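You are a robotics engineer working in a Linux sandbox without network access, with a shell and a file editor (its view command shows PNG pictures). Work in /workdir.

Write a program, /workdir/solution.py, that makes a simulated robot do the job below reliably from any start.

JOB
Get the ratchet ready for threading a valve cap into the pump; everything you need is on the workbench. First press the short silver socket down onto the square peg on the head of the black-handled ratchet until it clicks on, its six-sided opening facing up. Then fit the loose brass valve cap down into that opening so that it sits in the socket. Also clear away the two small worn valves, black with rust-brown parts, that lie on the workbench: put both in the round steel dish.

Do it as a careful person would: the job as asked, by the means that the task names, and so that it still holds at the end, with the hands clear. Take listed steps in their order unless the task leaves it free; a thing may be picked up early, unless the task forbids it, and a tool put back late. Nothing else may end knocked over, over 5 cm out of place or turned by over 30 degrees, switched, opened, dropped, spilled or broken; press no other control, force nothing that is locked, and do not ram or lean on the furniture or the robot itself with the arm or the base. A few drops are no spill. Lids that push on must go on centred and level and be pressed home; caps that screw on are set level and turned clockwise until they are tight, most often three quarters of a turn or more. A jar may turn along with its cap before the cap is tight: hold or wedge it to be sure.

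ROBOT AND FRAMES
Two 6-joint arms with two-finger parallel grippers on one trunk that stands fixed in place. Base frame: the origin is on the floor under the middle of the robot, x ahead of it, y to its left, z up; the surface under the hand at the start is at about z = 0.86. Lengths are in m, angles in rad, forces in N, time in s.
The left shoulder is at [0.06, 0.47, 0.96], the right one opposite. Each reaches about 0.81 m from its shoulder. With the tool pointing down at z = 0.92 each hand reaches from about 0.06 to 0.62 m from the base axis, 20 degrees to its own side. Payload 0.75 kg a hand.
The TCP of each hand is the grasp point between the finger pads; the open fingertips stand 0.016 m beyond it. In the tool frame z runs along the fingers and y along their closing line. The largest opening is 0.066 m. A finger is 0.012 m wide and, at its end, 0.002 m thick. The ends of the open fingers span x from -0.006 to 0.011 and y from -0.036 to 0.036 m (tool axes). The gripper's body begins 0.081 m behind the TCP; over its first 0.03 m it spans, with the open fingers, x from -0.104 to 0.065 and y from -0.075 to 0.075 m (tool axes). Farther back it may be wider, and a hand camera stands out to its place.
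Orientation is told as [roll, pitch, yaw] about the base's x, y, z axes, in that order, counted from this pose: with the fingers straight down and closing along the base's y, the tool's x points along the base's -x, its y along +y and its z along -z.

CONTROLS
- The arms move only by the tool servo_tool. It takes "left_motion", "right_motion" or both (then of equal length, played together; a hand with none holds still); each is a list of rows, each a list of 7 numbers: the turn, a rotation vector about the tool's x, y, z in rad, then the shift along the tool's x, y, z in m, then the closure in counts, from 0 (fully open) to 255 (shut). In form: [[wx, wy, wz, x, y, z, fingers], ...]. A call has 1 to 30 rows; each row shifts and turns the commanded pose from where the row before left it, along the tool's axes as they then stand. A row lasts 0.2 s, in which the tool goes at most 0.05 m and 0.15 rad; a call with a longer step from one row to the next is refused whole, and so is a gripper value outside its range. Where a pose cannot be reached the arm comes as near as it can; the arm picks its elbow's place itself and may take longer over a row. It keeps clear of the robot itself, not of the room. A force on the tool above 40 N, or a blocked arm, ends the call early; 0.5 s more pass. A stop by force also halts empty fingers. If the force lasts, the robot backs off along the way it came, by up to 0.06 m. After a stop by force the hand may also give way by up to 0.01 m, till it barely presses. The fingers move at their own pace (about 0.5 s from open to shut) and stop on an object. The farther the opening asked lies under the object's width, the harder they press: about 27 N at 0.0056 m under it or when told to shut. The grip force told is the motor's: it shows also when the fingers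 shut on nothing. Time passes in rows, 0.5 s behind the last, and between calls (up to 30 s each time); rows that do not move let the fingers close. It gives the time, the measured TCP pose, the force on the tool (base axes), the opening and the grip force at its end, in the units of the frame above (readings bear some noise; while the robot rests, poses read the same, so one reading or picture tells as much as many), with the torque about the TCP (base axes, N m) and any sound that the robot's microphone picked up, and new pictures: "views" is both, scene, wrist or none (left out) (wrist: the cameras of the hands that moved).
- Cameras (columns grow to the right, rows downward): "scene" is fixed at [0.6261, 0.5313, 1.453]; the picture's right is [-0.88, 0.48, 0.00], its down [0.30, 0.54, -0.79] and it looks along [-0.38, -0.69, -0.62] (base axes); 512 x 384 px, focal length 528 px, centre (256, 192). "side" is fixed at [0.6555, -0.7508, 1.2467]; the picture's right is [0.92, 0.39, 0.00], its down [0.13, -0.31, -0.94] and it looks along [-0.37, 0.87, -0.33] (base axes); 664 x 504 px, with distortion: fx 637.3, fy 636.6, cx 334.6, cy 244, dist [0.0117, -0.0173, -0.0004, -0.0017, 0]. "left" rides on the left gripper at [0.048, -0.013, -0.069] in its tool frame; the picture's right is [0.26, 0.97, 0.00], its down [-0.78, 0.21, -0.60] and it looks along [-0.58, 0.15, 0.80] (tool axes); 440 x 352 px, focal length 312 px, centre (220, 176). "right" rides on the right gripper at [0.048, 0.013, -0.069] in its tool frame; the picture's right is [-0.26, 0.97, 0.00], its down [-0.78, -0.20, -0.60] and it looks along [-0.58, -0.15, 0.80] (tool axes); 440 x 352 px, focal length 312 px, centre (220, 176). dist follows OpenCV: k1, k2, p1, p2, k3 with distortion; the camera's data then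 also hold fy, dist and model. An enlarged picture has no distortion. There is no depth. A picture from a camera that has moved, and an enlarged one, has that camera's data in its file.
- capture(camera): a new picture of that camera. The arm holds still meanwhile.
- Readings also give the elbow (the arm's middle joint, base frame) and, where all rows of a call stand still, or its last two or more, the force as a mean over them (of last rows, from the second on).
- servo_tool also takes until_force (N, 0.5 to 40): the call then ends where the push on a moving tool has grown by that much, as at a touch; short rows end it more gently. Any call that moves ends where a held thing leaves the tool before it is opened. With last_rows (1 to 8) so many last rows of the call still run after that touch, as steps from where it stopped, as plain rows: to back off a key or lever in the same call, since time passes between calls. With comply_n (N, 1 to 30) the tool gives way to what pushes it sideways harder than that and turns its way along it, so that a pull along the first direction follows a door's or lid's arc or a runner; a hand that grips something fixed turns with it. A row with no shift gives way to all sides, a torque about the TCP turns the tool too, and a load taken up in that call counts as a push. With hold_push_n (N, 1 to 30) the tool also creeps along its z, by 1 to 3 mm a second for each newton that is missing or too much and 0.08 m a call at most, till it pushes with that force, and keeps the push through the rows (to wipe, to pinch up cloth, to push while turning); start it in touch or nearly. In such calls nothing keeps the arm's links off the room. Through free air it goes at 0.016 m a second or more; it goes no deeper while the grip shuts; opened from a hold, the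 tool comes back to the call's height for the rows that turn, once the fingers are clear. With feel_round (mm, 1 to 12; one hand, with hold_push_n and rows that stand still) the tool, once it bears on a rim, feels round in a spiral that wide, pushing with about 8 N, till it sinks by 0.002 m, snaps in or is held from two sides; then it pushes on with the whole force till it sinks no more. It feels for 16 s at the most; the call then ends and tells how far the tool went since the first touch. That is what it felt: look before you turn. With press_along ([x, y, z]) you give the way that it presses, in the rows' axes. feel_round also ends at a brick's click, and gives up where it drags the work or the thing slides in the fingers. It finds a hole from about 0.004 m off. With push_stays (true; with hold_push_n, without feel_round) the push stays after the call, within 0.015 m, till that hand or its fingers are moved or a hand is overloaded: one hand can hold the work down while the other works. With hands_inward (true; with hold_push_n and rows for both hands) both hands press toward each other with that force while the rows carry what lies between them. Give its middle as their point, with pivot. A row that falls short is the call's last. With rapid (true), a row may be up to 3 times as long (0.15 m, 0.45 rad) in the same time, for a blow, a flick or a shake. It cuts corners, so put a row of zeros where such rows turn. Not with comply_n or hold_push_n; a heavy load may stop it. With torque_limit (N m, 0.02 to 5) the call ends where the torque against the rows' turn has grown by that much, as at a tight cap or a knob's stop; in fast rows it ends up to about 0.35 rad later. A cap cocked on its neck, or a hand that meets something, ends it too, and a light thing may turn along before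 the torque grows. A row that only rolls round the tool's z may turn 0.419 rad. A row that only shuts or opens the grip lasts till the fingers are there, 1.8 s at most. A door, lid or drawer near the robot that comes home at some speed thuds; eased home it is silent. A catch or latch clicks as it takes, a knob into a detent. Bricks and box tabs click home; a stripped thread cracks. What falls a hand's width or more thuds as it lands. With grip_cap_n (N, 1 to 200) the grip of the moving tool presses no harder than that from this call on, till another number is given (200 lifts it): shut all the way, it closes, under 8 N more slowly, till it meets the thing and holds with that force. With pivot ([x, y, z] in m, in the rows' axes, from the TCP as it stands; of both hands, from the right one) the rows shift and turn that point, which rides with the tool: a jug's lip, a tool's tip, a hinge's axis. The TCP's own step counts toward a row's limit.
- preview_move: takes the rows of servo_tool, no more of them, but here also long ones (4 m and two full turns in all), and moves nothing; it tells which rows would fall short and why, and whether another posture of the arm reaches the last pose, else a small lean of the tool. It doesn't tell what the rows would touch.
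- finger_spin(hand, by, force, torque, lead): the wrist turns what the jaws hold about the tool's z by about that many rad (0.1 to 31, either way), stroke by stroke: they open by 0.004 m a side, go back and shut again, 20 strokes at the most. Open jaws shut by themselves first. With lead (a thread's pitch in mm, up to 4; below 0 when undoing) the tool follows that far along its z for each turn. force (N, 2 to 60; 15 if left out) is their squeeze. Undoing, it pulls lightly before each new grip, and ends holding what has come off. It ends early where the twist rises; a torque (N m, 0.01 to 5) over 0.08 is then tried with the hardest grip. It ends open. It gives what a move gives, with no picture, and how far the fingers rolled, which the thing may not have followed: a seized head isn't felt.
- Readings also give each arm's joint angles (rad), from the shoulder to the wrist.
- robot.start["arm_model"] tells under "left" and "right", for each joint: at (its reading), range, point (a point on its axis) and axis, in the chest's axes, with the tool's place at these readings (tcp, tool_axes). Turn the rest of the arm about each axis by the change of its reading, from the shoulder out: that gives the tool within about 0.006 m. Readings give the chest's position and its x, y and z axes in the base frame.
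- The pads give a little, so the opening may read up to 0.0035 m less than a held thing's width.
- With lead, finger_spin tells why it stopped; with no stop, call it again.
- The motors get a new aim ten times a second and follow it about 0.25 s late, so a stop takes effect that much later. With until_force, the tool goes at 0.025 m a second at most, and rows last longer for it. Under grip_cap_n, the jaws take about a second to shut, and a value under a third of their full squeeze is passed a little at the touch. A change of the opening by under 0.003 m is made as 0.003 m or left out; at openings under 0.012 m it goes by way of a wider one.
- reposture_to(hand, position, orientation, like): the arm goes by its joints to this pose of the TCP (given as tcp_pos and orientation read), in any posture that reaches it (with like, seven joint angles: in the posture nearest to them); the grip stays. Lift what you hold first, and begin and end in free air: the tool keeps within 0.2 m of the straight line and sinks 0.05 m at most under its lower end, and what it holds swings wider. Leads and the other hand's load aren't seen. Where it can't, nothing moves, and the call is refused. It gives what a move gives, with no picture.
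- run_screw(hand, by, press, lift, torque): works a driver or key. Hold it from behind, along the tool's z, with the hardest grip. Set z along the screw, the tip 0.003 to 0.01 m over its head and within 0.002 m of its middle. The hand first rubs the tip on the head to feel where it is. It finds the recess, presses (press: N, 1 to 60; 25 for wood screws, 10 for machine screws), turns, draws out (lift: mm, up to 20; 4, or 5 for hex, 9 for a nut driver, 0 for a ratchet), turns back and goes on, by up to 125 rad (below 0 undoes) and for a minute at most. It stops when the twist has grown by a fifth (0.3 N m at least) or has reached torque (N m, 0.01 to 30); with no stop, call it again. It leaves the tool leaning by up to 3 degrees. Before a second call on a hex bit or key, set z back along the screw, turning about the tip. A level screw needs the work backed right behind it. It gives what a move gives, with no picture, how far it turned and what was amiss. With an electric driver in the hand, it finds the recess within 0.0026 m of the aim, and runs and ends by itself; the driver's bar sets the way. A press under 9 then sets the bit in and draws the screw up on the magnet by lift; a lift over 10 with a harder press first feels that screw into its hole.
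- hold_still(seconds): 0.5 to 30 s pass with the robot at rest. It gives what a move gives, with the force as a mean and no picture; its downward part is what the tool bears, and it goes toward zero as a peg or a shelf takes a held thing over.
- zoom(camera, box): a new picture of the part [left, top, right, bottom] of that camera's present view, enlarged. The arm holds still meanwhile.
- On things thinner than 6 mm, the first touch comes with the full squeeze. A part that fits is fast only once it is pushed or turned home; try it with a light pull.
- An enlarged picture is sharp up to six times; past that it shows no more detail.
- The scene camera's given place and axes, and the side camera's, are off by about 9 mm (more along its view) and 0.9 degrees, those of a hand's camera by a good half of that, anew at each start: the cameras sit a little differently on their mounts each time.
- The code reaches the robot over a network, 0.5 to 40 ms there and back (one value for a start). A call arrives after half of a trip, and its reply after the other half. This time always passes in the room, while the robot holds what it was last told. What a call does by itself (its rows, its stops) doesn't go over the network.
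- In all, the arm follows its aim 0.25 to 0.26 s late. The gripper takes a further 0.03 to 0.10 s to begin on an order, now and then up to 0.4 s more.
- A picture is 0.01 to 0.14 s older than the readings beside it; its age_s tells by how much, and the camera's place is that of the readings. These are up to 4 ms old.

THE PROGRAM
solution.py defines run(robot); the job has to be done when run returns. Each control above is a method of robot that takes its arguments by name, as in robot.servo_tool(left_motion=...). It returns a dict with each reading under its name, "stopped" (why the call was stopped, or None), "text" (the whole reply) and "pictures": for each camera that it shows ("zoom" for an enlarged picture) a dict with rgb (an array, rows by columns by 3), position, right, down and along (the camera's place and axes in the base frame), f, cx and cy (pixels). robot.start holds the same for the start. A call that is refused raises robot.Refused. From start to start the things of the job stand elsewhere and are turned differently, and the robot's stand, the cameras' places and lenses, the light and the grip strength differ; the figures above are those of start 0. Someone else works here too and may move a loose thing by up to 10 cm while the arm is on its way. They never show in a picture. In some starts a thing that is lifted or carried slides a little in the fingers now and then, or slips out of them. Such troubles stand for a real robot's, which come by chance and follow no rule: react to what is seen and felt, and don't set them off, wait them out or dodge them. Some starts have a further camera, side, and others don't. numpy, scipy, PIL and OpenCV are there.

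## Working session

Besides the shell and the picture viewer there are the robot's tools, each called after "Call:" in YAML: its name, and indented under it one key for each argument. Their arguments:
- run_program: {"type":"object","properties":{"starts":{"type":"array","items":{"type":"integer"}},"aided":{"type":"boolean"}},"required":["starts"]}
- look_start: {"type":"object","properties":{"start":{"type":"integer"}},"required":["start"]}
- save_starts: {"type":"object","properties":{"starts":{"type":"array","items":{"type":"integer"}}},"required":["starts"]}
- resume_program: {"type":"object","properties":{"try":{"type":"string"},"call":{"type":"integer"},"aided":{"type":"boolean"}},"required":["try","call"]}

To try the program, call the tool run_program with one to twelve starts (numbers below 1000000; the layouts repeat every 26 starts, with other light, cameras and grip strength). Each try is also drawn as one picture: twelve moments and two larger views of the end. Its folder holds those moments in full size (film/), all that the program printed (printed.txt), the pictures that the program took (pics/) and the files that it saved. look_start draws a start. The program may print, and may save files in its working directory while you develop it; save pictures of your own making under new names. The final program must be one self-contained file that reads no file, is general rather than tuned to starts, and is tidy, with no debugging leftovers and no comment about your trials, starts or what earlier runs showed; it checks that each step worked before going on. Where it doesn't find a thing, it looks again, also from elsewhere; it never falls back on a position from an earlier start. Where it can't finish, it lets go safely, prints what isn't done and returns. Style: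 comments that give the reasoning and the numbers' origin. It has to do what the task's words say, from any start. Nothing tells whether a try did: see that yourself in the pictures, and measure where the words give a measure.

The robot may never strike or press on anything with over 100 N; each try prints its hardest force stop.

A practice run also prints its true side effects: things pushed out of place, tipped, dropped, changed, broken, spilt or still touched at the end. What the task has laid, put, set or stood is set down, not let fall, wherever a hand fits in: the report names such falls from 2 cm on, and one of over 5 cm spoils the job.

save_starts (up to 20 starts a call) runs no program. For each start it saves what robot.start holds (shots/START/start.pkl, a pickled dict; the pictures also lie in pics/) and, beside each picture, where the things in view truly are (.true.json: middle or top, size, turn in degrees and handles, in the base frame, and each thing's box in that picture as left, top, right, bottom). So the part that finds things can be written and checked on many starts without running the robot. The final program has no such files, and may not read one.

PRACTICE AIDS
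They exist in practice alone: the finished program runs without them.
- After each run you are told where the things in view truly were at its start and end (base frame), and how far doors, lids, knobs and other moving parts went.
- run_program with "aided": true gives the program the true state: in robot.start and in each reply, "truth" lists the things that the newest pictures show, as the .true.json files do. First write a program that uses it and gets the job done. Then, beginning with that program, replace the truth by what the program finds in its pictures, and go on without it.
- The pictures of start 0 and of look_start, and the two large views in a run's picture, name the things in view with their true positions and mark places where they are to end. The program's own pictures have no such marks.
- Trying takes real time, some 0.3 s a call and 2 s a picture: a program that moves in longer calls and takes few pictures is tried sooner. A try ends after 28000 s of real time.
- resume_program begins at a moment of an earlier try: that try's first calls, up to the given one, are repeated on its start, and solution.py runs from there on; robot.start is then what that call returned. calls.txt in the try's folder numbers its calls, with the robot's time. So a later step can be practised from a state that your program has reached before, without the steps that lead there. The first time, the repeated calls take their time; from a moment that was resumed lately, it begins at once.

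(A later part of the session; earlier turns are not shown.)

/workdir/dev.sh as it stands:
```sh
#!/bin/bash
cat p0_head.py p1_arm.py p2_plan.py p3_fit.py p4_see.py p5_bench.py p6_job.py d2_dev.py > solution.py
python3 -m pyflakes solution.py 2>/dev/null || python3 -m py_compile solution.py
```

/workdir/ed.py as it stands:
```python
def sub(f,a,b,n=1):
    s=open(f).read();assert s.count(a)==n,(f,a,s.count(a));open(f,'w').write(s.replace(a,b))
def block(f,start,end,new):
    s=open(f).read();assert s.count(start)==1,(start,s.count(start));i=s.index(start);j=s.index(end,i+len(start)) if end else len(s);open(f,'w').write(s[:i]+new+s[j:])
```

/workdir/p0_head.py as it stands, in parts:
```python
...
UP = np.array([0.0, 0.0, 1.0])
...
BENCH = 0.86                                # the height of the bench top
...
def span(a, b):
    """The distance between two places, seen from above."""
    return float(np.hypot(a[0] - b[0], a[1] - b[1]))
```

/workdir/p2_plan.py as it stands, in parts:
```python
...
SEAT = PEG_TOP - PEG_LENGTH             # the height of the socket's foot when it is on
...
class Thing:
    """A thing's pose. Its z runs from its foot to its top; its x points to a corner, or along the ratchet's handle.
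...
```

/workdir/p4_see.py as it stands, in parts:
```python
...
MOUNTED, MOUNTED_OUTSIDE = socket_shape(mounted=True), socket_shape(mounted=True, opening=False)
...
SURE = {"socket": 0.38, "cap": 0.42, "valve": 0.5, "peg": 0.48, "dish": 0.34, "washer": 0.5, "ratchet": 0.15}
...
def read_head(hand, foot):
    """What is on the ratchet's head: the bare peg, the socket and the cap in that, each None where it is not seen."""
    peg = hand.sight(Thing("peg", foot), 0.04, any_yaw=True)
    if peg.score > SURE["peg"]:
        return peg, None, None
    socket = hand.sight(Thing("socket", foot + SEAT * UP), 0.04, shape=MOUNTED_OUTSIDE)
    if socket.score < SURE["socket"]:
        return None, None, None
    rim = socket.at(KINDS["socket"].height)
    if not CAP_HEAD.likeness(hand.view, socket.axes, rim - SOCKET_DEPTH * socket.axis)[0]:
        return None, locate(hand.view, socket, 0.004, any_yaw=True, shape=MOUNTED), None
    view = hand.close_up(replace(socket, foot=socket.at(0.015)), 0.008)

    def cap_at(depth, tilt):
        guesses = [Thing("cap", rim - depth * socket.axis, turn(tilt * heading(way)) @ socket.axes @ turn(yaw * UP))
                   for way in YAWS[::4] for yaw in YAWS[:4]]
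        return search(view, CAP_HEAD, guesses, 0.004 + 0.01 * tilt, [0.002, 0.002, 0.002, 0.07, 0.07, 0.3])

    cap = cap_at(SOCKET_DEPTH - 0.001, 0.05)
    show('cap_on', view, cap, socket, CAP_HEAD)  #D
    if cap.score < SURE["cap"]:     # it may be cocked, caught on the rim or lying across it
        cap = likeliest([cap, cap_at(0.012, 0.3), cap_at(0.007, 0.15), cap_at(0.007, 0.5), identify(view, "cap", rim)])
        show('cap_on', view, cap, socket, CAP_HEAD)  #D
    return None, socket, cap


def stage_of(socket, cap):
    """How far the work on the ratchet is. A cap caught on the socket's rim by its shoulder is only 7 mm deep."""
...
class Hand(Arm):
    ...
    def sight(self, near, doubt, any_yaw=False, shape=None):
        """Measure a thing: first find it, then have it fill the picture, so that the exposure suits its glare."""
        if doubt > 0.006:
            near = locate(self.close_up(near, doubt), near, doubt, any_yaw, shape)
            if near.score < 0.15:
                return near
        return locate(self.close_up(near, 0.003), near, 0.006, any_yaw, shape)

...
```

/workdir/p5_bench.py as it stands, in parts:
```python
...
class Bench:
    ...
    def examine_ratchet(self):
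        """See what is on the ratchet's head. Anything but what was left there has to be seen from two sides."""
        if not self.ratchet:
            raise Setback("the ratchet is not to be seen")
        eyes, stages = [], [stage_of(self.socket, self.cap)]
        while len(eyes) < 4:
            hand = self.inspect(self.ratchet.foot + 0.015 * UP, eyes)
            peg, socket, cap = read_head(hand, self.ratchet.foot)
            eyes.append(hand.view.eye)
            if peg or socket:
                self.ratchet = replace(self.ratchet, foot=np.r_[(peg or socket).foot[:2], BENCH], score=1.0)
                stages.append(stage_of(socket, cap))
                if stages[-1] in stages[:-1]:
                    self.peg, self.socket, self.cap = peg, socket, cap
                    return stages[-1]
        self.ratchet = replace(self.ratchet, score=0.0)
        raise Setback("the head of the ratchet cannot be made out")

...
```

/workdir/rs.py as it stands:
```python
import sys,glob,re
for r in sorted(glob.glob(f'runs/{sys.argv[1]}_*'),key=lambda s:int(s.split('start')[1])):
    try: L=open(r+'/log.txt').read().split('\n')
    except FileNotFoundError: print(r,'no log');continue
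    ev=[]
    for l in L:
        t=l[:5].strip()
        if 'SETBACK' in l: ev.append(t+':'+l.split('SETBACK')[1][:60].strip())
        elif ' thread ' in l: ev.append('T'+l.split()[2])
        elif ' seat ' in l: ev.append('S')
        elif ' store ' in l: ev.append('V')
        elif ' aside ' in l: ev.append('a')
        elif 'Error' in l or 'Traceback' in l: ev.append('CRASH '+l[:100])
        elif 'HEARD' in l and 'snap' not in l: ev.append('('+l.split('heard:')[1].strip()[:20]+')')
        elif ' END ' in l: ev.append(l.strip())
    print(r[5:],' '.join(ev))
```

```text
truly, parts that move: ratchet wrench drive turns from 0 (shut) to 360 (open) degrees: -0 at the start, -0.1 to -0 on the way, -0 at the end; ratchet wrench reversing dial turns from 0 (shut) to 40 (open) degrees: -0 at the start, -0 to 0.1 on the way, -0 at the end; wheel turns from 0 (shut) to 360 (open) degrees: -0 at the start, -0 to -0 on the way, -0 at the end; off button slides from 0 (shut) to 4 (open) mm: -0 at the start, -0 to -0 on the way, -0 at the end; coupler sleeve slides from 0 (shut) to 5 (open) mm: -0 at the start, -0 to -0 on the way, -0 at the end; on button slides from 0 (shut) to 4 (open) mm: -0 at the start, -0 to -0 on the way, -0 at the end; warning tag turns from 0 (shut) to 80 (open) degrees: -0 at the start, -0 to -0 on the way, -0 at the end; pressure knob turns from 0 (shut) to 330 (open) degrees: 0 at the start, 0 to 0 on the way, 0 at the end
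Done: the socket has clicked on, the cap sits in it, and both valves are in the dish.

start 136: the program ran to its end; ended at 393 s after 375 calls; force stops 0; side effects: none; picture: runs/061_start136/film.png
truly, at the start (base frame, m): ratchet wrench drive middle [0.31, -0.008, 0.887], turned to -0.0 degrees (shut 0.0, open 360.0); brass valve cap middle [0.462, 0.072, 0.873], turned -1.0 degrees; wrench socket middle [0.372, 0.15, 0.876], turned -34.0 degrees; worn valve middle [0.297, -0.097, 0.869], turned 167.0 degrees; steel parts dish middle [0.326, -0.227, 0.881], turned 146.0 degrees; worn valve middle [0.46, 0.137, 0.869], turned -102.0 degrees; ratchet wrench middle [0.31, 0.103, 0.874], turned -90.0 degrees; coupler sleeve middle [0.568, 0.168, 1.209], slid to -0.0 (shut 0.0, open 0.005); wheel middle [0.543, -0.134, 0.962], turned to -0.0 degrees (shut 0.0, open 360.0); off button middle [0.566, -0.162, 1.194], slid to -0.0 (shut 0.0, open 0.004); on button middle [0.566, -0.162, 1.214], slid to -0.0 (shut 0.0, open 0.004); flat screwdriver middle [0.502, 0.417, 0.87], turned 1.0 degrees; torque setting grip middle [0.399, 0.509, 0.874], turned to 0.0 degrees (shut 0.0, open 300.0); warning tag middle [0.639, -0.306, 1.099], turned to -0.0 degrees (shut 0.0, open 80.0); pressure washer middle [0.725, -0.029, 1.315], turned -90.0 degrees
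truly, at the end (base frame, m): ratchet wrench drive middle [0.312, -0.009, 0.887], turned to 3.7 degrees (shut 0.0, open 360.0); brass valve cap middle [0.311, -0.011, 0.91], turned -21.0 degrees; wrench socket middle [0.312, -0.009, 0.898], turned -79.0 degrees; worn valve middle [0.341, -0.204, 0.883], turned 166.0 degrees; steel parts dish middle [0.326, -0.227, 0.881], turned 146.0 degrees; worn valve middle [0.318, -0.247, 0.883], turned -138.0 degrees; ratchet wrench middle [0.311, 0.102, 0.874], turned -89.0 degrees; off button middle [0.566, -0.162, 1.194], slid to -0.0 (shut 0.0, open 0.004); coupler sleeve middle [0.568, 0.168, 1.209], slid to -0.0 (shut 0.0, open 0.005); on button middle [0.566, -0.162, 1.214], slid to -0.0 (shut 0.0, open 0.004); flat screwdriver middle [0.502, 0.417, 0.87], turned 1.0 degrees; wheel middle [0.543, -0.134, 0.962], turned to -0.0 degrees (shut 0.0, open 360.0); warning tag middle [0.639, -0.306, 1.099], turned to -0.0 degrees (shut 0.0, open 80.0)
truly, parts that move: ratchet wrench drive turns from 0 (shut) to 360 (open) degrees: -0 at the start, -0 to 3.7 on the way, 3.7 at the end; coupler sleeve slides from 0 (shut) to 5 (open) mm: -0 at the start, -0 to -0 on the way, -0 at the end; wheel turns from 0 (shut) to 360 (open) degrees: -0 at the start, -0 to -0 on the way, -0 at the end; off button slides from 0 (shut) to 4 (open) mm: -0 at the start, -0 to -0 on the way, -0 at the end; on button slides from 0 (shut) to 4 (open) mm: -0 at the start, -0 to -0 on the way, -0 at the end; torque setting grip turns from 0 (shut) to 300 (open) degrees: 0 at the start, 0 to 0 on the way, 0 at the end; warning tag turns from 0 (shut) to 80 (open) degrees: -0 at the start, -0 to -0 on the way, -0 at the end; pliers handle turns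 from 0 (shut) to 24 (open) degrees: 16 at the start, 16 to 16 on the way, 16 at the end
Looking again: stopped in row 6 (left hand): the held thing left the tool; the commanded pose is now the measured one.
Done: the socket has clicked on, the cap sits in it, and both valves are in the dish.

start 137: the program ran to its end; ended at 258 s after 245 calls; force stops 0; side effects: none; picture: runs/061_start137/film.png
truly, at the start (base frame, m): ratchet wrench drive middle [0.31, -0.008, 0.887], turned to -0.0 degrees (shut 0.0, open 360.0); brass valve cap middle [0.442, -0.011, 0.873], turned 18.0 degrees; wrench socket middle [0.424, 0.301, 0.876], turned -117.0 degrees; worn valve middle [0.366, 0.063, 0.869], turned -3.0 degrees; steel parts dish middle [0.303, -0.279, 0.881], turned -155.0 degrees; worn valve middle [0.442, -0.085, 0.869], turned 3.0 degrees; ratchet wrench middle [0.31, 0.103, 0.874], turned -90.0 degrees; coupler sleeve middle [0.568, 0.168, 1.209], slid to -0.0 (shut 0.0, open 0.005); wheel middle [0.543, -0.134, 0.962], turned to -0.0 degrees (shut 0.0, open 360.0); off button middle [0.566, -0.162, 1.194], slid to -0.0 (shut 0.0, open 0.004); on button middle [0.566, -0.162, 1.214], slid to -0.0 (shut 0.0, open 0.004); relief valve middle [0.63, 0.011, 1.144], turned 0.0 degrees; flat screwdriver middle [0.502, 0.417, 0.87], turned 1.0 degrees; pressure knob middle [0.639, 0.168, 1.279], turned to 0.0 degrees (shut 0.0, open 330.0); warning tag middle [0.639, -0.306, 1.099], turned to -0.0 degrees (shut 0.0, open 80.0)
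truly, at the end (base frame, m): ratchet wrench drive middle [0.312, -0.009, 0.887], turned to 2.7 degrees (shut 0.0, open 360.0); brass valve cap middle [0.311, -0.01, 0.91], turned 10.0 degrees; wrench socket middle [0.312, -0.009, 0.898], turned -171.0 degrees; worn valve middle [0.29, -0.297, 0.883], turned -1.0 degrees; steel parts dish middle [0.303, -0.279, 0.881], turned -155.0 degrees; worn valve middle [0.314, -0.254, 0.883], turned -34.0 degrees; ratchet wrench middle [0.311, 0.102, 0.874], turned -89.0 degrees; off button middle [0.566, -0.162, 1.194], slid to -0.0 (shut 0.0, open 0.004); coupler sleeve middle [0.568, 0.168, 1.209], slid to -0.0 (shut 0.0, open 0.005); on button middle [0.566, -0.162, 1.214], slid to -0.0 (shut 0.0, open 0.004); flat screwdriver middle [0.502, 0.417, 0.87], turned 1.0 degrees; wheel middle [0.543, -0.134, 0.962], turned to -0.0 degrees (shut 0.0, open 360.0); warning tag middle [0.639, -0.306, 1.099], turned to -0.0 degrees (shut 0.0, open 80.0); pressure knob middle [0.639, 0.168, 1.279], turned to 0.0 degrees (shut 0.0, open 330.0)
truly, parts that move: ratchet wrench drive turns from 0 (shut) to 360 (open) degrees: -0 at the start, -0 to 2.7 on the way, 2.7 at the end; coupler sleeve slides from 0 (shut) to 5 (open) mm: -0 at the start, -0 to -0 on the way, -0 at the end; wheel turns from 0 (shut) to 360 (open) degrees: -0 at the start, -0 to -0 on the way, -0 at the end; off button slides from 0 (shut) to 4 (open) mm: -0 at the start, -0 to -0 on the way, -0 at the end; on button slides from 0 (shut) to 4 (open) mm: -0 at the start, -0 to -0 on the way, -0 at the end; pressure knob turns from 0 (shut) to 330 (open) degrees: 0 at the start, 0 to 0 on the way, 0 at the end; warning tag turns from 0 (shut) to 80 (open) degrees: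 -0 at the start, -0 to -0 on the way, -0 at the end; torque setting grip turns from 0 (shut) to 300 (open) degrees: 0 at the start, 0 to 0 on the way, 0 at the end
Done: the socket has clicked on, the cap sits in it, and both valves are in the dish.

start 138: the program ran to its end; ended at 377 s after 346 calls; force stops 0; side effects: none; picture: runs/061_start138/film.png
truly, at the start (base frame, m): ratchet wrench drive middle [0.31, -0.008, 0.887], turned to -0.0 degrees (shut 0.0, open 360.0); brass valve cap middle [0.36, 0.13, 0.873], turned -162.0 degrees; wrench socket middle [0.278, 0.268, 0.876], turned -75.0 degrees; worn valve middle [0.472, -0.135, 0.869], turned 99.0 degrees; steel parts dish middle [0.417, -0.263, 0.881], turned 164.0 degrees; worn valve middle [0.324, -0.05, 0.869], turned 168.0 degrees; ratchet wrench middle [0.31, 0.103, 0.874], turned -90.0 degrees; ratchet wrench reversing dial middle [0.31, -0.008, 0.863], turned to -0.0 degrees (shut 0.0, open 40.0); wheel middle [0.543, -0.134, 0.962], turned to -0.0 degrees (shut 0.0, open 360.0); off button middle [0.566, -0.162, 1.194], slid to -0.0 (shut 0.0, open 0.004); on button middle [0.566, -0.162, 1.214], slid to -0.0 (shut 0.0, open 0.004); coupler sleeve middle [0.568, 0.168, 1.209], slid to -0.0 (shut 0.0, open 0.005); relief valve middle [0.63, 0.011, 1.144], turned 0.0 degrees; brass blanking plug middle [0.635, 0.033, 1.208], turned 0.0 degrees; flat screwdriver middle [0.502, 0.417, 0.87], turned 1.0 degrees; warning tag middle [0.639, -0.306, 1.099], turned to -0.0 degrees (shut 0.0, open 80.0)
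truly, at the end (base frame, m): ratchet wrench drive middle [0.312, -0.009, 0.887], turned to 2.7 degrees (shut 0.0, open 360.0); brass valve cap middle [0.313, -0.011, 0.91], turned -21.0 degrees; wrench socket middle [0.312, -0.009, 0.898], turned -81.0 degrees; worn valve middle [0.43, -0.24, 0.883], turned 136.0 degrees; steel parts dish middle [0.417, -0.263, 0.881], turned 164.0 degrees; worn valve middle [0.408, -0.28, 0.883], turned 138.0 degrees; ratchet wrench middle [0.311, 0.102, 0.874], turned -89.0 degrees; off button middle [0.566, -0.162, 1.194], slid to -0.0 (shut 0.0, open 0.004); coupler sleeve middle [0.568, 0.168, 1.209], slid to -0.0 (shut 0.0, open 0.005); on button middle [0.566, -0.162, 1.214], slid to -0.0 (shut 0.0, open 0.004); flat screwdriver middle [0.502, 0.417, 0.87], turned 1.0 degrees; wheel middle [0.543, -0.134, 0.962], turned to -0.0 degrees (shut 0.0, open 360.0); torque setting grip middle [0.399, 0.509, 0.874], turned to 0.0 degrees (shut 0.0, open 300.0); warning tag middle [0.639, -0.306, 1.099], turned to -0.0 degrees (shut 0.0, open 80.0); ratchet wrench reversing dial middle [0.312, -0.009, 0.863], turned to 0.2 degrees (shut 0.0, open 40.0); long-nose pliers middle [0.403, 0.587, 0.866], turned 8.0 degrees
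truly, parts that move: ratchet wrench drive turns from 0 (shut) to 360 (open) degrees: -0 at the start, -0.1 to 2.7 on the way, 2.7 at the end; ratchet wrench reversing dial turns from 0 (shut) to 40 (open) degrees: -0 at the start, -0 to 0.4 on the way, 0.2 at the end; wheel turns from 0 (shut) to 360 (open) degrees: -0 at the start, -0 to -0 on the way, -0 at the end; off button slides from 0 (shut) to 4 (open) mm: -0 at the start, -0 to -0 on the way, -0 at the end; on button slides from 0 (shut) to 4 (open) mm: -0 at the start, -0 to -0 on the way, -0 at the end; coupler sleeve slides from 0 (shut) to 5 (open) mm: -0 at the start, -0 to -0 on the way, -0 at the end; warning tag turns from 0 (shut) to 80 (open) degrees: -0 at the start, -0 to -0 on the way, -0 at the end; pressure knob turns from 0 (shut) to 330 (open) degrees: 0 at the start, 0 to 0 on the way, 0 at the end
Looking again: the cap is not where it was.
Done: the socket has clicked on, the cap sits in it, and both valves are in the dish.

start 139: the program ran to its end; ended at 505 s after 443 calls; force stops 0; side effects: none; picture: runs/061_start139/film.png
truly, at the start (base frame, m): ratchet wrench drive middle [0.31, -0.008, 0.887], turned to -0.0 degrees (shut 0.0, open 360.0); brass valve cap middle [0.377, 0.239, 0.873], turned 103.0 degrees; wrench socket middle [0.444, 0.261, 0.876], turned -19.0 degrees; worn valve middle [0.351, -0.058, 0.869], turned 100.0 degrees; steel parts dish middle [0.363, -0.315, 0.881], turned 36.0 degrees; worn valve middle [0.352, 0.006, 0.869], turned 0.0 degrees; ratchet wrench reversing dial middle [0.31, -0.008, 0.863], turned to -0.0 degrees (shut 0.0, open 40.0); ratchet wrench middle [0.31, 0.103, 0.874], turned -90.0 degrees; coupler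 sleeve middle [0.568, 0.168, 1.209], slid to -0.0 (shut 0.0, open 0.005); wheel middle [0.543, -0.134, 0.962], turned to -0.0 degrees (shut 0.0, open 360.0); off button middle [0.566, -0.162, 1.194], slid to -0.0 (shut 0.0, open 0.004); on button middle [0.566, -0.162, 1.214], slid to -0.0 (shut 0.0, open 0.004); relief valve middle [0.63, 0.011, 1.144], turned 0.0 degrees; flat screwdriver middle [0.502, 0.418, 0.87], turned 1.0 degrees; pressure knob middle [0.639, 0.168, 1.279], turned to 0.0 degrees (shut 0.0, open 330.0); brass blanking plug middle [0.635, 0.033, 1.208], turned 0.0 degrees
truly, at the end (base frame, m): ratchet wrench drive middle [0.311, -0.009, 0.887], turned to 2.7 degrees (shut 0.0, open 360.0); brass valve cap middle [0.309, -0.01, 0.91], turned 34.0 degrees; wrench socket middle [0.311, -0.009, 0.898], turned -82.0 degrees; worn valve middle [0.387, -0.318, 0.883], turned 70.0 degrees; steel parts dish middle [0.363, -0.315, 0.881], turned 36.0 degrees; worn valve middle [0.344, -0.313, 0.883], turned -169.0 degrees; ratchet wrench middle [0.311, 0.102, 0.874], turned -90.0 degrees; off button middle [0.566, -0.162, 1.194], slid to -0.0 (shut 0.0, open 0.004); coupler sleeve middle [0.568, 0.168, 1.209], slid to -0.0 (shut 0.0, open 0.005); on button middle [0.566, -0.162, 1.214], slid to -0.0 (shut 0.0, open 0.004); flat screwdriver middle [0.502, 0.418, 0.87], turned 1.0 degrees; wheel middle [0.543, -0.134, 0.962], turned to -0.0 degrees (shut 0.0, open 360.0); warning tag middle [0.639, -0.305, 1.099], turned to -0.0 degrees (shut 0.0, open 80.0); ratchet wrench reversing dial middle [0.311, -0.009, 0.863], turned to 0.2 degrees (shut 0.0, open 40.0); pressure knob middle [0.639, 0.168, 1.279], turned to 0.0 degrees (shut 0.0, open 330.0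)
truly, parts that move: ratchet wrench drive turns from 0 (shut) to 360 (open) degrees: -0 at the start, -0.1 to 2.7 on the way, 2.7 at the end; ratchet wrench reversing dial turns from 0 (shut) to 40 (open) degrees: -0 at the start, -0 to 0.3 on the way, 0.2 at the end; coupler sleeve slides from 0 (shut) to 5 (open) mm: -0 at the start, -0 to -0 on the way, -0 at the end; wheel turns from 0 (shut) to 360 (open) degrees: -0 at the start, -0 to -0 on the way, -0 at the end; off button slides from 0 (shut) to 4 (open) mm: -0 at the start, -0 to -0 on the way, -0 at the end; on button slides from 0 (shut) to 4 (open) mm: -0 at the start, -0 to -0 on the way, -0 at the end; pressure knob turns from 0 (shut) to 330 (open) degrees: 0 at the start, 0 to 0 on the way, 0 at the end; warning tag turns from 0 (shut) to 80 (open) degrees: -0 at the start, -0 to -0 on the way, -0 at the end
Looking again: stopped in row 1 (left hand): the held thing left the tool; the commanded pose is now the measured one.
Looking again: the cap is not where it was.
Looking again: stopped in row 2 (left hand): the held thing left the tool; the commanded pose is now the measured one.
Done: the socket has clicked on, the cap sits in it, and both valves are in the dish.

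start 140: the program ran to its end; ended at 325 s after 297 calls; force stops 0; side effects: none; picture: runs/061_start140/film.png
truly, at the start (base frame, m): ratchet wrench drive middle [0.36, -0.008, 0.887], turned to -0.0 degrees (shut 0.0, open 360.0); brass valve cap middle [0.462, 0.153, 0.873], turned -117.0 degrees; wrench socket middle [0.465, 0.257, 0.876], turned -17.0 degrees; worn valve middle [0.404, -0.031, 0.869], turned 98.0 degrees; steel parts dish middle [0.349, -0.284, 0.881], turned 73.0 degrees; worn valve middle [0.467, 0.111, 0.869], turned 93.0 degrees; ratchet wrench middle [0.36, 0.103, 0.874], turned -90.0 degrees; coupler sleeve middle [0.618, 0.168, 1.209], slid to -0.0 (shut 0.0, open 0.005); wheel middle [0.593, -0.134, 0.962], turned to -0.0 degrees (shut 0.0, open 360.0); off button middle [0.616, -0.162, 1.194], slid to -0.0 (shut 0.0, open 0.004); on button middle [0.616, -0.162, 1.214], slid to -0.0 (shut 0.0, open 0.004); flat screwdriver middle [0.552, 0.417, 0.87], turned 1.0 degrees; relief valve middle [0.68, 0.011, 1.144], turned 0.0 degrees; brass blanking plug middle [0.685, 0.033, 1.208], turned 0.0 degrees; pressure knob middle [0.689, 0.168, 1.279], turned to 0.0 degrees (shut 0.0, open 330.0)
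truly, at the end (base frame, m): ratchet wrench drive middle [0.362, -0.009, 0.887], turned to 0.8 degrees (shut 0.0, open 360.0); brass valve cap middle [0.362, -0.011, 0.91], turned -144.0 degrees; wrench socket middle [0.362, -0.009, 0.898], turned -83.0 degrees; worn valve middle [0.361, -0.264, 0.883], turned 39.0 degrees; steel parts dish middle [0.349, -0.284, 0.881], turned 73.0 degrees; worn valve middle [0.341, -0.305, 0.883], turned 46.0 degrees; ratchet wrench middle [0.361, 0.102, 0.874], turned -89.0 degrees; off button middle [0.616, -0.162, 1.194], slid to -0.0 (shut 0.0, open 0.004); coupler sleeve middle [0.618, 0.168, 1.209], slid to -0.0 (shut 0.0, open 0.005); on button middle [0.616, -0.162, 1.214], slid to -0.0 (shut 0.0, open 0.004); wheel middle [0.593, -0.134, 0.962], turned to -0.0 degrees (shut 0.0, open 360.0); ratchet wrench reversing dial middle [0.362, -0.009, 0.863], turned to 0.1 degrees (shut 0.0, open 40.0); warning tag middle [0.689, -0.306, 1.099], turned to -0.0 degrees (shut 0.0, open 80.0)
truly, parts that move: ratchet wrench drive turns from 0 (shut) to 360 (open) degrees: -0 at the start, -0.1 to 0.8 on the way, 0.8 at the end; coupler sleeve slides from 0 (shut) to 5 (open) mm: -0 at the start, -0 to -0 on the way, -0 at the end; wheel turns from 0 (shut) to 360 (open) degrees: -0 at the start, -0 to -0 on the way, -0 at the end; off button slides from 0 (shut) to 4 (open) mm: -0 at the start, -0 to -0 on the way, -0 at the end; on button slides from 0 (shut) to 4 (open) mm: -0 at the start, -0 to -0 on the way, -0 at the end; pressure knob turns from 0 (shut) to 330 (open) degrees: 0 at the start, 0 to 0 on the way, 0 at the end; warning tag turns from 0 (shut) to 80 (open) degrees: -0 at the start, -0 to -0 on the way, -0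 at the end; torque setting grip turns from 0 (shut) to 300 (open) degrees: 0 at the start, 0 to 0 on the way, 0 at the end
Done: the socket has clicked on, the cap sits in it, and both valves are in the dish.
```

```bash
cd /workdir && mkdir -p old/v061 && cp p?_*.py old/v061/; python3 rs.py 061 | sed 's/stopped in row \([0-9]*\) (\(.\)[a-z]* hand): the held thing left the tool;[^ ]*/SLIP\1\2/g' | cut -c1-230; grep -n -B22 "SETBACK the head" runs/061_start126/log.txt | sed -E 's/ +/ /g' | cut -c1-140; grep -h "set down" runs/061_*/log.txt | awk '{print $NF}' | tr -d ']' | sort -n | tr '\n' ' '
```

```text
061_start126 T0 139:the head of the ratchet cannot be made out S V V V V 330 END cpu 27
061_start130 T0 S V V V V 256 END cpu 19
061_start131 T0 S V V V V 263 END cpu 19
061_start132 44:the socket is not where it was T0 S 171:SLIP1l S 229:SLIP1l a a a S 406:SLIP1l S V V a V V 628 END cpu 49
061_start133 T0 S V V V V 258 END cpu 19
061_start134 T0 S V V V V 264 END cpu 18
061_start135 T0 S V V V V 275 END cpu 24
061_start136 T0 S 128:SLIP6l a S V V a V V 393 END cpu 29
061_start137 T0 S V V V V 258 END cpu 19
061_start138 T0 113:the cap is not where it was a a S V V V V 378 END cpu 31
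061_start139 T0 S 133:SLIP1l 180:the cap is not where it was a 243:SLIP2l a S V V V V 505 END cpu 38
061_start140 T0 S V V a V V 325 END cpu 25
51- 107 press [312. 36.7 918.7] [ 5.4 -7.2 16.9] False
52- 108 press [312.1 36.8 918.7] [ 1.7 -2.3 14.8] False
53- 109 HEARD heard: snap
54- 109 press [312.3 36.9 917.8] [ 5.8 -7.1 22.6] True
55- 111 inspect [309.8 38.2 875. ] [left yaw -60 lean 17 cost 0.0]
56- 116 #31 locate peg(362,20,-5 t1 y38 s0.43) d [ 52.6 -18.6 -5.4] | off true [ 50. -20. -5.] tilt None
57- 116 #32 locate peg(367,19,-4 t2 y37 s0.51) d [ 4.3 -0.6 1.8] | off true [ 54. -21. -4.] tilt None
58- 116 inspect [366.8 19. 875. ] [right yaw 75 lean 17 cost 0.1]
59- 124 #33 locate peg(368,32,-10 t1 y23 s0.49) d [ 1.5 13.3 -9.8] | off true [ 56. -7. -10.] tilt None
60- 124 #34 locate peg(369,33,-11 t2 y22 s0.43) d [ 0.6 0.8 -1. ] | off true [ 57. -6. -11.] tilt None
61- 124 #35 locate socket(356,30,22 t0 y0 s0.22) d [-10.6 10.6 0.5] | off true [ 44. -10. 0.] tilt 0
62- 124 #36 locate socket(360,37,15 t1 y-0 s0.19) d [ 4.1 7.5 -7.3] | off true [48. -3. -7.] tilt 0
63- 124 inspect [366.8 19. 875. ] [left yaw -120 lean 17 cost 1.6]
64- 133 #37 locate peg(373,22,-10 t0 y-16 s0.28) d [ 5.9 2.5 -9.5] | off true [ 60. -18. -10.] tilt None
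65- 133 #38 locate peg(375,16,-18 t1 y27 s0.40) d [ 2. -6. -8.4] | off true [ 62. -25. -18.] tilt None
66- 133 #39 locate socket(383,20,21 t0 y-0 s0.30) d [16.3 0.8 -0.7] | off true [ 71. -20. -1.] tilt 0
67- 133 #40 locate socket(383,19,21 t1 y2 s0.24) d [-0.2 -0.7 0.1] | off true [ 71. -21. -1.] tilt 0
68- 133 inspect [366.8 19. 875. ] [left yaw -30 lean 6 cost 0.4]
69- 139 #41 locate peg(335,54,-1 t1 y-24 s0.27) d [-31.6 35. -0.6] | off true [23. 14. -1.] tilt None
70- 139 #42 locate peg(338,53,-8 t1 y-26 s0.36) d [ 2.3 -0.6 -7.1] | off true [26. 13. -8.] tilt None
71- 139 #43 locate socket(329,35,23 t0 y-0 s0.29) d [-37.5 15.8 0.6] | off true [17. -5. 1.] tilt 0
72- 139 #44 locate socket(329,32,15 t1 y-3 s0.29) d [-0.1 -2.5 -7.5] | off true [17. -8. -7.] tilt 0
73: 139 SETBACK the head of the ratchet cannot be made out
-6.3 -2.6 -2.5 -2.2 -1.6 -1.4 -0.9 -0.5 -0.3 -0.3 -0.2 -0.1     0.3 0.6 0.7 1.2 1.3 1.4 1.4 1.6 2.2 2.3 2.5 3.3 3.4 3.4 3.7 3.7 4.9 7.5 
```

```bash
cd /workdir && for r in 061_start132 061_start139 061_start136 059_start113; do echo == $r; grep -B5 "SETBACK stopped" runs/$r/log.txt | sed -E 's/ +/ /g; s/off true/off/' | cut -c1-125; done
```

```text
== 061_start132
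 167 opening 0.021
 169 #51 load cap(402,80,-3 t4 y-5 s0.70) d [ -2.9 2.5 -11.4] | off [ 6. 4. -4.] tilt 0
 169 seat [left yaw -46 lean 21 cost 0.1]
 169 vantage [11.1 52.9 25. ] 0.35
 169 move [120.3, 126.3, 126.3]
 171 SETBACK stopped in row 1 (left hand): the held thing left the tool; the commanded pose is now the measured one
--
 224 opening 0.021
 227 #67 load cap(399,79,8 t5 y54 s0.63) d [-0.7 -0.3 -0.1] | off [ 4. 3. -5.] tilt 1
 227 seat [left yaw -48 lean 22 cost 0.1]
 227 vantage [19.9 45. 25. ] 0.34
 227 move [109.2, 115.2, 115.2]
 229 SETBACK stopped in row 1 (left hand): the held thing left the tool; the commanded pose is now the measured one
--
 403 opening 0.021
 405 #112 load cap(351,311,1 t5 y-4 s0.64) d [ -3.6 -0.4 -11.2] | off [6. 7. 0.] tilt 0
 405 seat [left yaw -57 lean 14 cost 0.0]
 405 vantage [21.3 49.7 25. ] 0.43
 405 move [114.8, 120.8, 120.8]
 406 SETBACK stopped in row 1 (left hand): the held thing left the tool; the commanded pose is now the measured one
== 061_start139
 130 opening 0.0211
 132 #39 load cap(373,234,5 t5 y46 s0.60) d [ -2.2 1.2 -10.5] | off [-2. -7. 4.] tilt 0
 132 seat [left yaw -79 lean 17 cost 0.1]
 132 vantage [38.8 37.7 25. ] 0.56
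 132 move [119.2, 125.2, 125.2]
 133 SETBACK stopped in row 1 (left hand): the held thing left the tool; the commanded pose is now the measured one
--
 235 #71 locate cap(413,295,14 t80 y143 s0.58) d [-2.5 2.8 -0.6] | off [5. 0. 6.] tilt 78
 238 opening 0.0241
 240 #72 load cap(411,293,25 t80 y143 s0.63) d [-0.8 -1.1 -0.9] | off [ 4. -1. 6.] tilt 78
 240 aside [left yaw -30 lean -34 cost 3.2] cap(390,280,0 t3 y178 s0.63)
 240 move [112.8, 264.2, 81.6]
 243 SETBACK stopped in row 2 (left hand): the held thing left the tool; the commanded pose is now the measured one
== 061_start136
 122 opening 0.021
 125 #38 load cap(463,75,12 t3 y56 s0.60) d [-0.4 0.1 -0.5] | off [3. 3. 1.] tilt 0
 125 seat [left yaw -80 lean 18 cost 0.1]
 125 vantage [41.9 22.3 25. ] 0.68
 125 move [116.6, 122.6]
 128 SETBACK stopped in row 6 (left hand): the held thing left the tool; the commanded pose is now the measured one
== 059_start113
 65 opening 0.0273
 67 #16 load socket(444,255,15 t2 y44 s0.65) d [0.4 0. 0.6] | off [ 1. -5. 4.] tilt 2
 67 thread 0 [left yaw -77 lean 15 cost 0.1]
 67 vantage [40.8 21.5 25. ] 0.69
 67 move [82.4, 88.4, 88.4]
 69 SETBACK stopped in row 2 (left hand): the held thing left the tool; the commanded pose is now the measured one
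```

```bash
cd /workdir && python3 - <<'E'
from ed import *
sub('p4_see.py','''    peg = hand.sight(Thing("peg", foot), 0.04, any_yaw=True)
    if peg.score > SURE["peg"]:
        return peg, None, None
    socket = hand.sight(Thing("socket", foot + SEAT * UP), 0.04, shape=MOUNTED_OUTSIDE)
    if socket.score < SURE["socket"]:
        return None, None, None
''','''    peg = hand.sight(Thing("peg", foot), 0.04, any_yaw=True)
    bare = peg.score > SURE["peg"]
    if bare and span(peg.foot, foot) < 0.03:    # farther off, it may be a valve beside the head
        return peg, None, None
    socket = hand.sight(Thing("socket", foot + SEAT * UP), 0.04, shape=MOUNTED_OUTSIDE)
    if socket.score < SURE["socket"] or (bare and span(peg.foot, foot) < span(socket.foot, foot)):
        return peg if bare else None, None, None
''')
sub('p5_bench.py','''                self.ratchet = replace(self.ratchet, foot=np.r_[(peg or socket).foot[:2], BENCH], score=1.0)
                stages.append(stage_of(socket, cap))
                if stages[-1] in stages[:-1]:
''','''                stages.append(stage_of(socket, cap))
                if stages[-1] in stages[:-1]:
                    self.ratchet = replace(self.ratchet, foot=np.r_[(peg or socket).foot[:2], BENCH], score=1.0)
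''')
E
./dev.sh; sed -n '/^class Chart/,/^class Hand/p' p4_see.py
```

```text
class Chart:
    """A view redrawn as seen from straight above, sorted into brass, bright steel and black against the grey mat."""

    CELL = 0.002
    AREA = np.array([[0.24, -0.45], [0.62, 0.45]])     # from the bench's front edge to as far as the arms reach
    MARGIN = 0.03
    LEVEL = BENCH + 0.018

    def __init__(self, view):
        self.view = view
        xs, ys = (np.arange(low - self.MARGIN, high + self.MARGIN, self.CELL) for low, high in self.AREA.T)
        self.places = np.dstack([*np.meshgrid(xs, ys, indexing="ij"), np.full((len(xs), len(ys)), self.LEVEL)])
        pixels, rays = view.pixels(self.places), self.places - view.eye
        steep = -rays[..., 2] > 0.4 * np.linalg.norm(rays, axis=-1)     # a flatter view smears things too much
        self.known = view.shows(pixels) & steep & (view.depth(self.places) > 0.02)
        flat = self.places[..., :2]
        self.inside = self.known & np.all((flat > self.AREA[0]) & (flat < self.AREA[1]), axis=-1)
        level = sample(view.tone_map, pixels)       # taken once more relative to the mat, now without the surroundings
        mat = np.median(level[self.inside], axis=0) if self.inside.any() else 0
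        red, green, blue = np.moveaxis(level - mat, -1, 0)
        yellow = ((red - blue - 0.15) / 0.25).clip(0, 1) * ((green - blue - 0.8 * (red - green)) / 0.05).clip(0, 1)
        self.brass = yellow * self.known
        self.warmth = self.brass * (red - green)    # brass is about 0.12 redder than it is green, yellow plastic 0.02
        self.bright = ((blue - 0.35) / 0.35).clip(0, 1) * (1 - yellow) * self.known
        self.black = ((-0.2 - blue) / 0.3).clip(0, 1) * (1 - yellow) * self.known

    def mean(self, feature, outer, inner=0.0):
        """The mean of a feature over a disc or ring round each cell."""
        cells = np.arange(-int(outer / self.CELL), int(outer / self.CELL) + 1) * self.CELL
        radius = np.hypot(*np.meshgrid(cells, cells))
        ring = ((radius <= outer) & (radius >= inner)).astype(np.float32)
        return cv2.filter2D(feature.astype(np.float32), -1, ring / ring.sum(), borderType=cv2.BORDER_CONSTANT)

    def peaks(self, score, apart, least):
        """The cells where a score is highest within the given distance."""
        score = cv2.GaussianBlur(score.astype(np.float32), (0, 0), 1.5)
        size = 2 * int(apart / self.CELL) + 1
        highest = cv2.dilate(score, cv2.getStructuringElement(cv2.MORPH_ELLIPSE, (size, size)))
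        return [tuple(cell) for cell in np.argwhere((score >= highest) & (score > least) & self.inside)]

    def lead(self, kind, cell, height, score, yaw=0.0):
        """A thing standing on the bench, such that its part at this height shows at the cell."""
        ray = self.places[cell] - self.view.eye
        place = self.view.eye + ray * (BENCH + height - self.view.eye[2]) / ray[2]
        return Thing(kind, np.r_[place[:2], BENCH], turn(yaw * UP), float(score))

    def ratchets(self):
        """The likeliest place for a bright head and shank with a black handle behind and bare mat on both sides."""
        shank, handle = np.arange(0.04, 0.125, 0.02), np.arange(0.145, 0.22, 0.018)
        pad = int(RATCHET_LENGTH / self.CELL) + 2
        # Half of the handle is gloss, so half black counts in full.
        bright, black, bare = (np.pad(cv2.GaussianBlur(feature.astype(np.float32), (0, 0), 1), pad)
                               for feature in (self.bright, 0.4 + 1.2 * self.black, self.known - self.bright))
        parts = [(bright, 1, [(-0.011, 0), (0, -0.01), (0, 0.01), (0.02, -0.007), (0.02, 0.007)]),
                 (bare, 1, 0.028 * heading(np.radians(np.arange(90, 271, 30)))[:, :2]),
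                 (bright, 3, [(along, 0) for along in shank]),
                 (bare, 3, [(along, across) for along in shank[1:] for across in (-0.016, 0.016)]),
                 (black, 1, [(along, across) for along in handle for across in (-0.005, 0.005)])]
        cells = np.argwhere(self.inside & (self.mean(self.bright, 0.014) > 0.4))
        leads = []
        for yaw in np.radians(np.arange(0, 360, 3)) if len(cells) else ():
            score = 1.0
            for feature, power, probes in parts:
                steps = np.round(np.array(probes) @ turn(yaw * UP)[:2, :2].T / self.CELL).astype(int) + pad
                score *= np.mean([feature[tuple((cells + step).T)] for step in steps], axis=0).clip(0, 1) ** power
            leads.append(self.lead("ratchet", tuple(cells[score.argmax()]), 0.02, score.max(), yaw))
        return [likeliest(leads)] if leads else []

    def dishes(self):
        """Wide bright patches, scored by how well the dish's rim fits them."""
        score = self.mean(self.bright, 0.07) - self.mean(self.bright, 0.1, 0.088)
        return [locate(self.view, self.lead("dish", cell, 0.028, 0), 0.03) for cell in self.peaks(score, 0.05, 0.3)]

    def parts(self, fixtures):
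        """Likely sockets, caps and valves, apart from the glare of the ratchet and the dish."""
        clear = np.ones(self.known.shape, bool)
        for thing in fixtures:
            clear &= self.outside(thing)
        bright = self.bright * clear
        brass, lit = self.mean(self.brass, 0.012), self.mean(np.maximum(self.brass, bright), 0.012)
        whole, black, warmth = self.mean(self.known, 0.018), self.mean(self.black, 0.012), self.mean(self.warmth, 0.012)
        leads = []
        for cell in self.peaks(self.mean(self.brass, 0.008) * (0.5 + lit), 0.016, 0.03):
            hue = np.clip((warmth[cell] / brass[cell] - 0.03) / 0.04, 0, 1)
            if lit[cell] > 0.5:
                score = hue * lit[cell] * min(1, 3 * brass[cell])
                leads.append(self.lead("cap", cell, KINDS["cap"].glint, score))
            elif whole[cell] > 0.9:     # a sliver of the cap at the edge of the view would pass for a valve
                score = hue * min(1, 4 * brass[cell] + black[cell])
                leads.append(self.lead("valve", cell, KINDS["valve"].glint, score))
        patches = cv2.morphologyEx((bright > 0.4).astype(np.uint8), cv2.MORPH_CLOSE, np.ones((3, 3), np.uint8))
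        for patch in cv2.findContours(patches, cv2.RETR_EXTERNAL, cv2.CHAIN_APPROX_SIMPLE)[0]:
            (column, row), sides, _ = cv2.minAreaRect(patch)
            cell = round(row), round(column)
            if 0.014 < min(sides) * self.CELL and max(sides) * self.CELL < 0.052 and self.inside[cell]:
                fill = min(1, cv2.contourArea(patch) * self.CELL ** 2 / (np.pi * 0.013 ** 2))
                score = fill * whole[cell] ** 4 - 3 * brass[cell]
                leads.append(self.lead("socket", cell, KINDS["socket"].glint, score))
        return [lead for lead in leads if lead.score > 0.1]

    def outside(self, thing):
        """The cells that do not show the ratchet or the dish."""
        shown = np.zeros(self.known.shape, bool)
        for height in (0.005, 0.02, 0.032) if thing.kind == "ratchet" else (0.0, 0.02, DISH_HEIGHT):
            rays = self.places - self.view.eye
            points = (self.view.eye + rays * (BENCH + height - self.view.eye[2]) / rays[..., 2:]).reshape(-1, 3)
            off_centre = np.hypot(*(points - thing.foot)[:, :2].T)
            gap = thing.extent(points)[0] if thing.kind == "ratchet" else off_centre - DISH_RADIUS
            shown |= gap.reshape(shown.shape) < 0.002
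        return ~shown


# ---------------------------------------------------------------- hands

class Hand(Arm):
```

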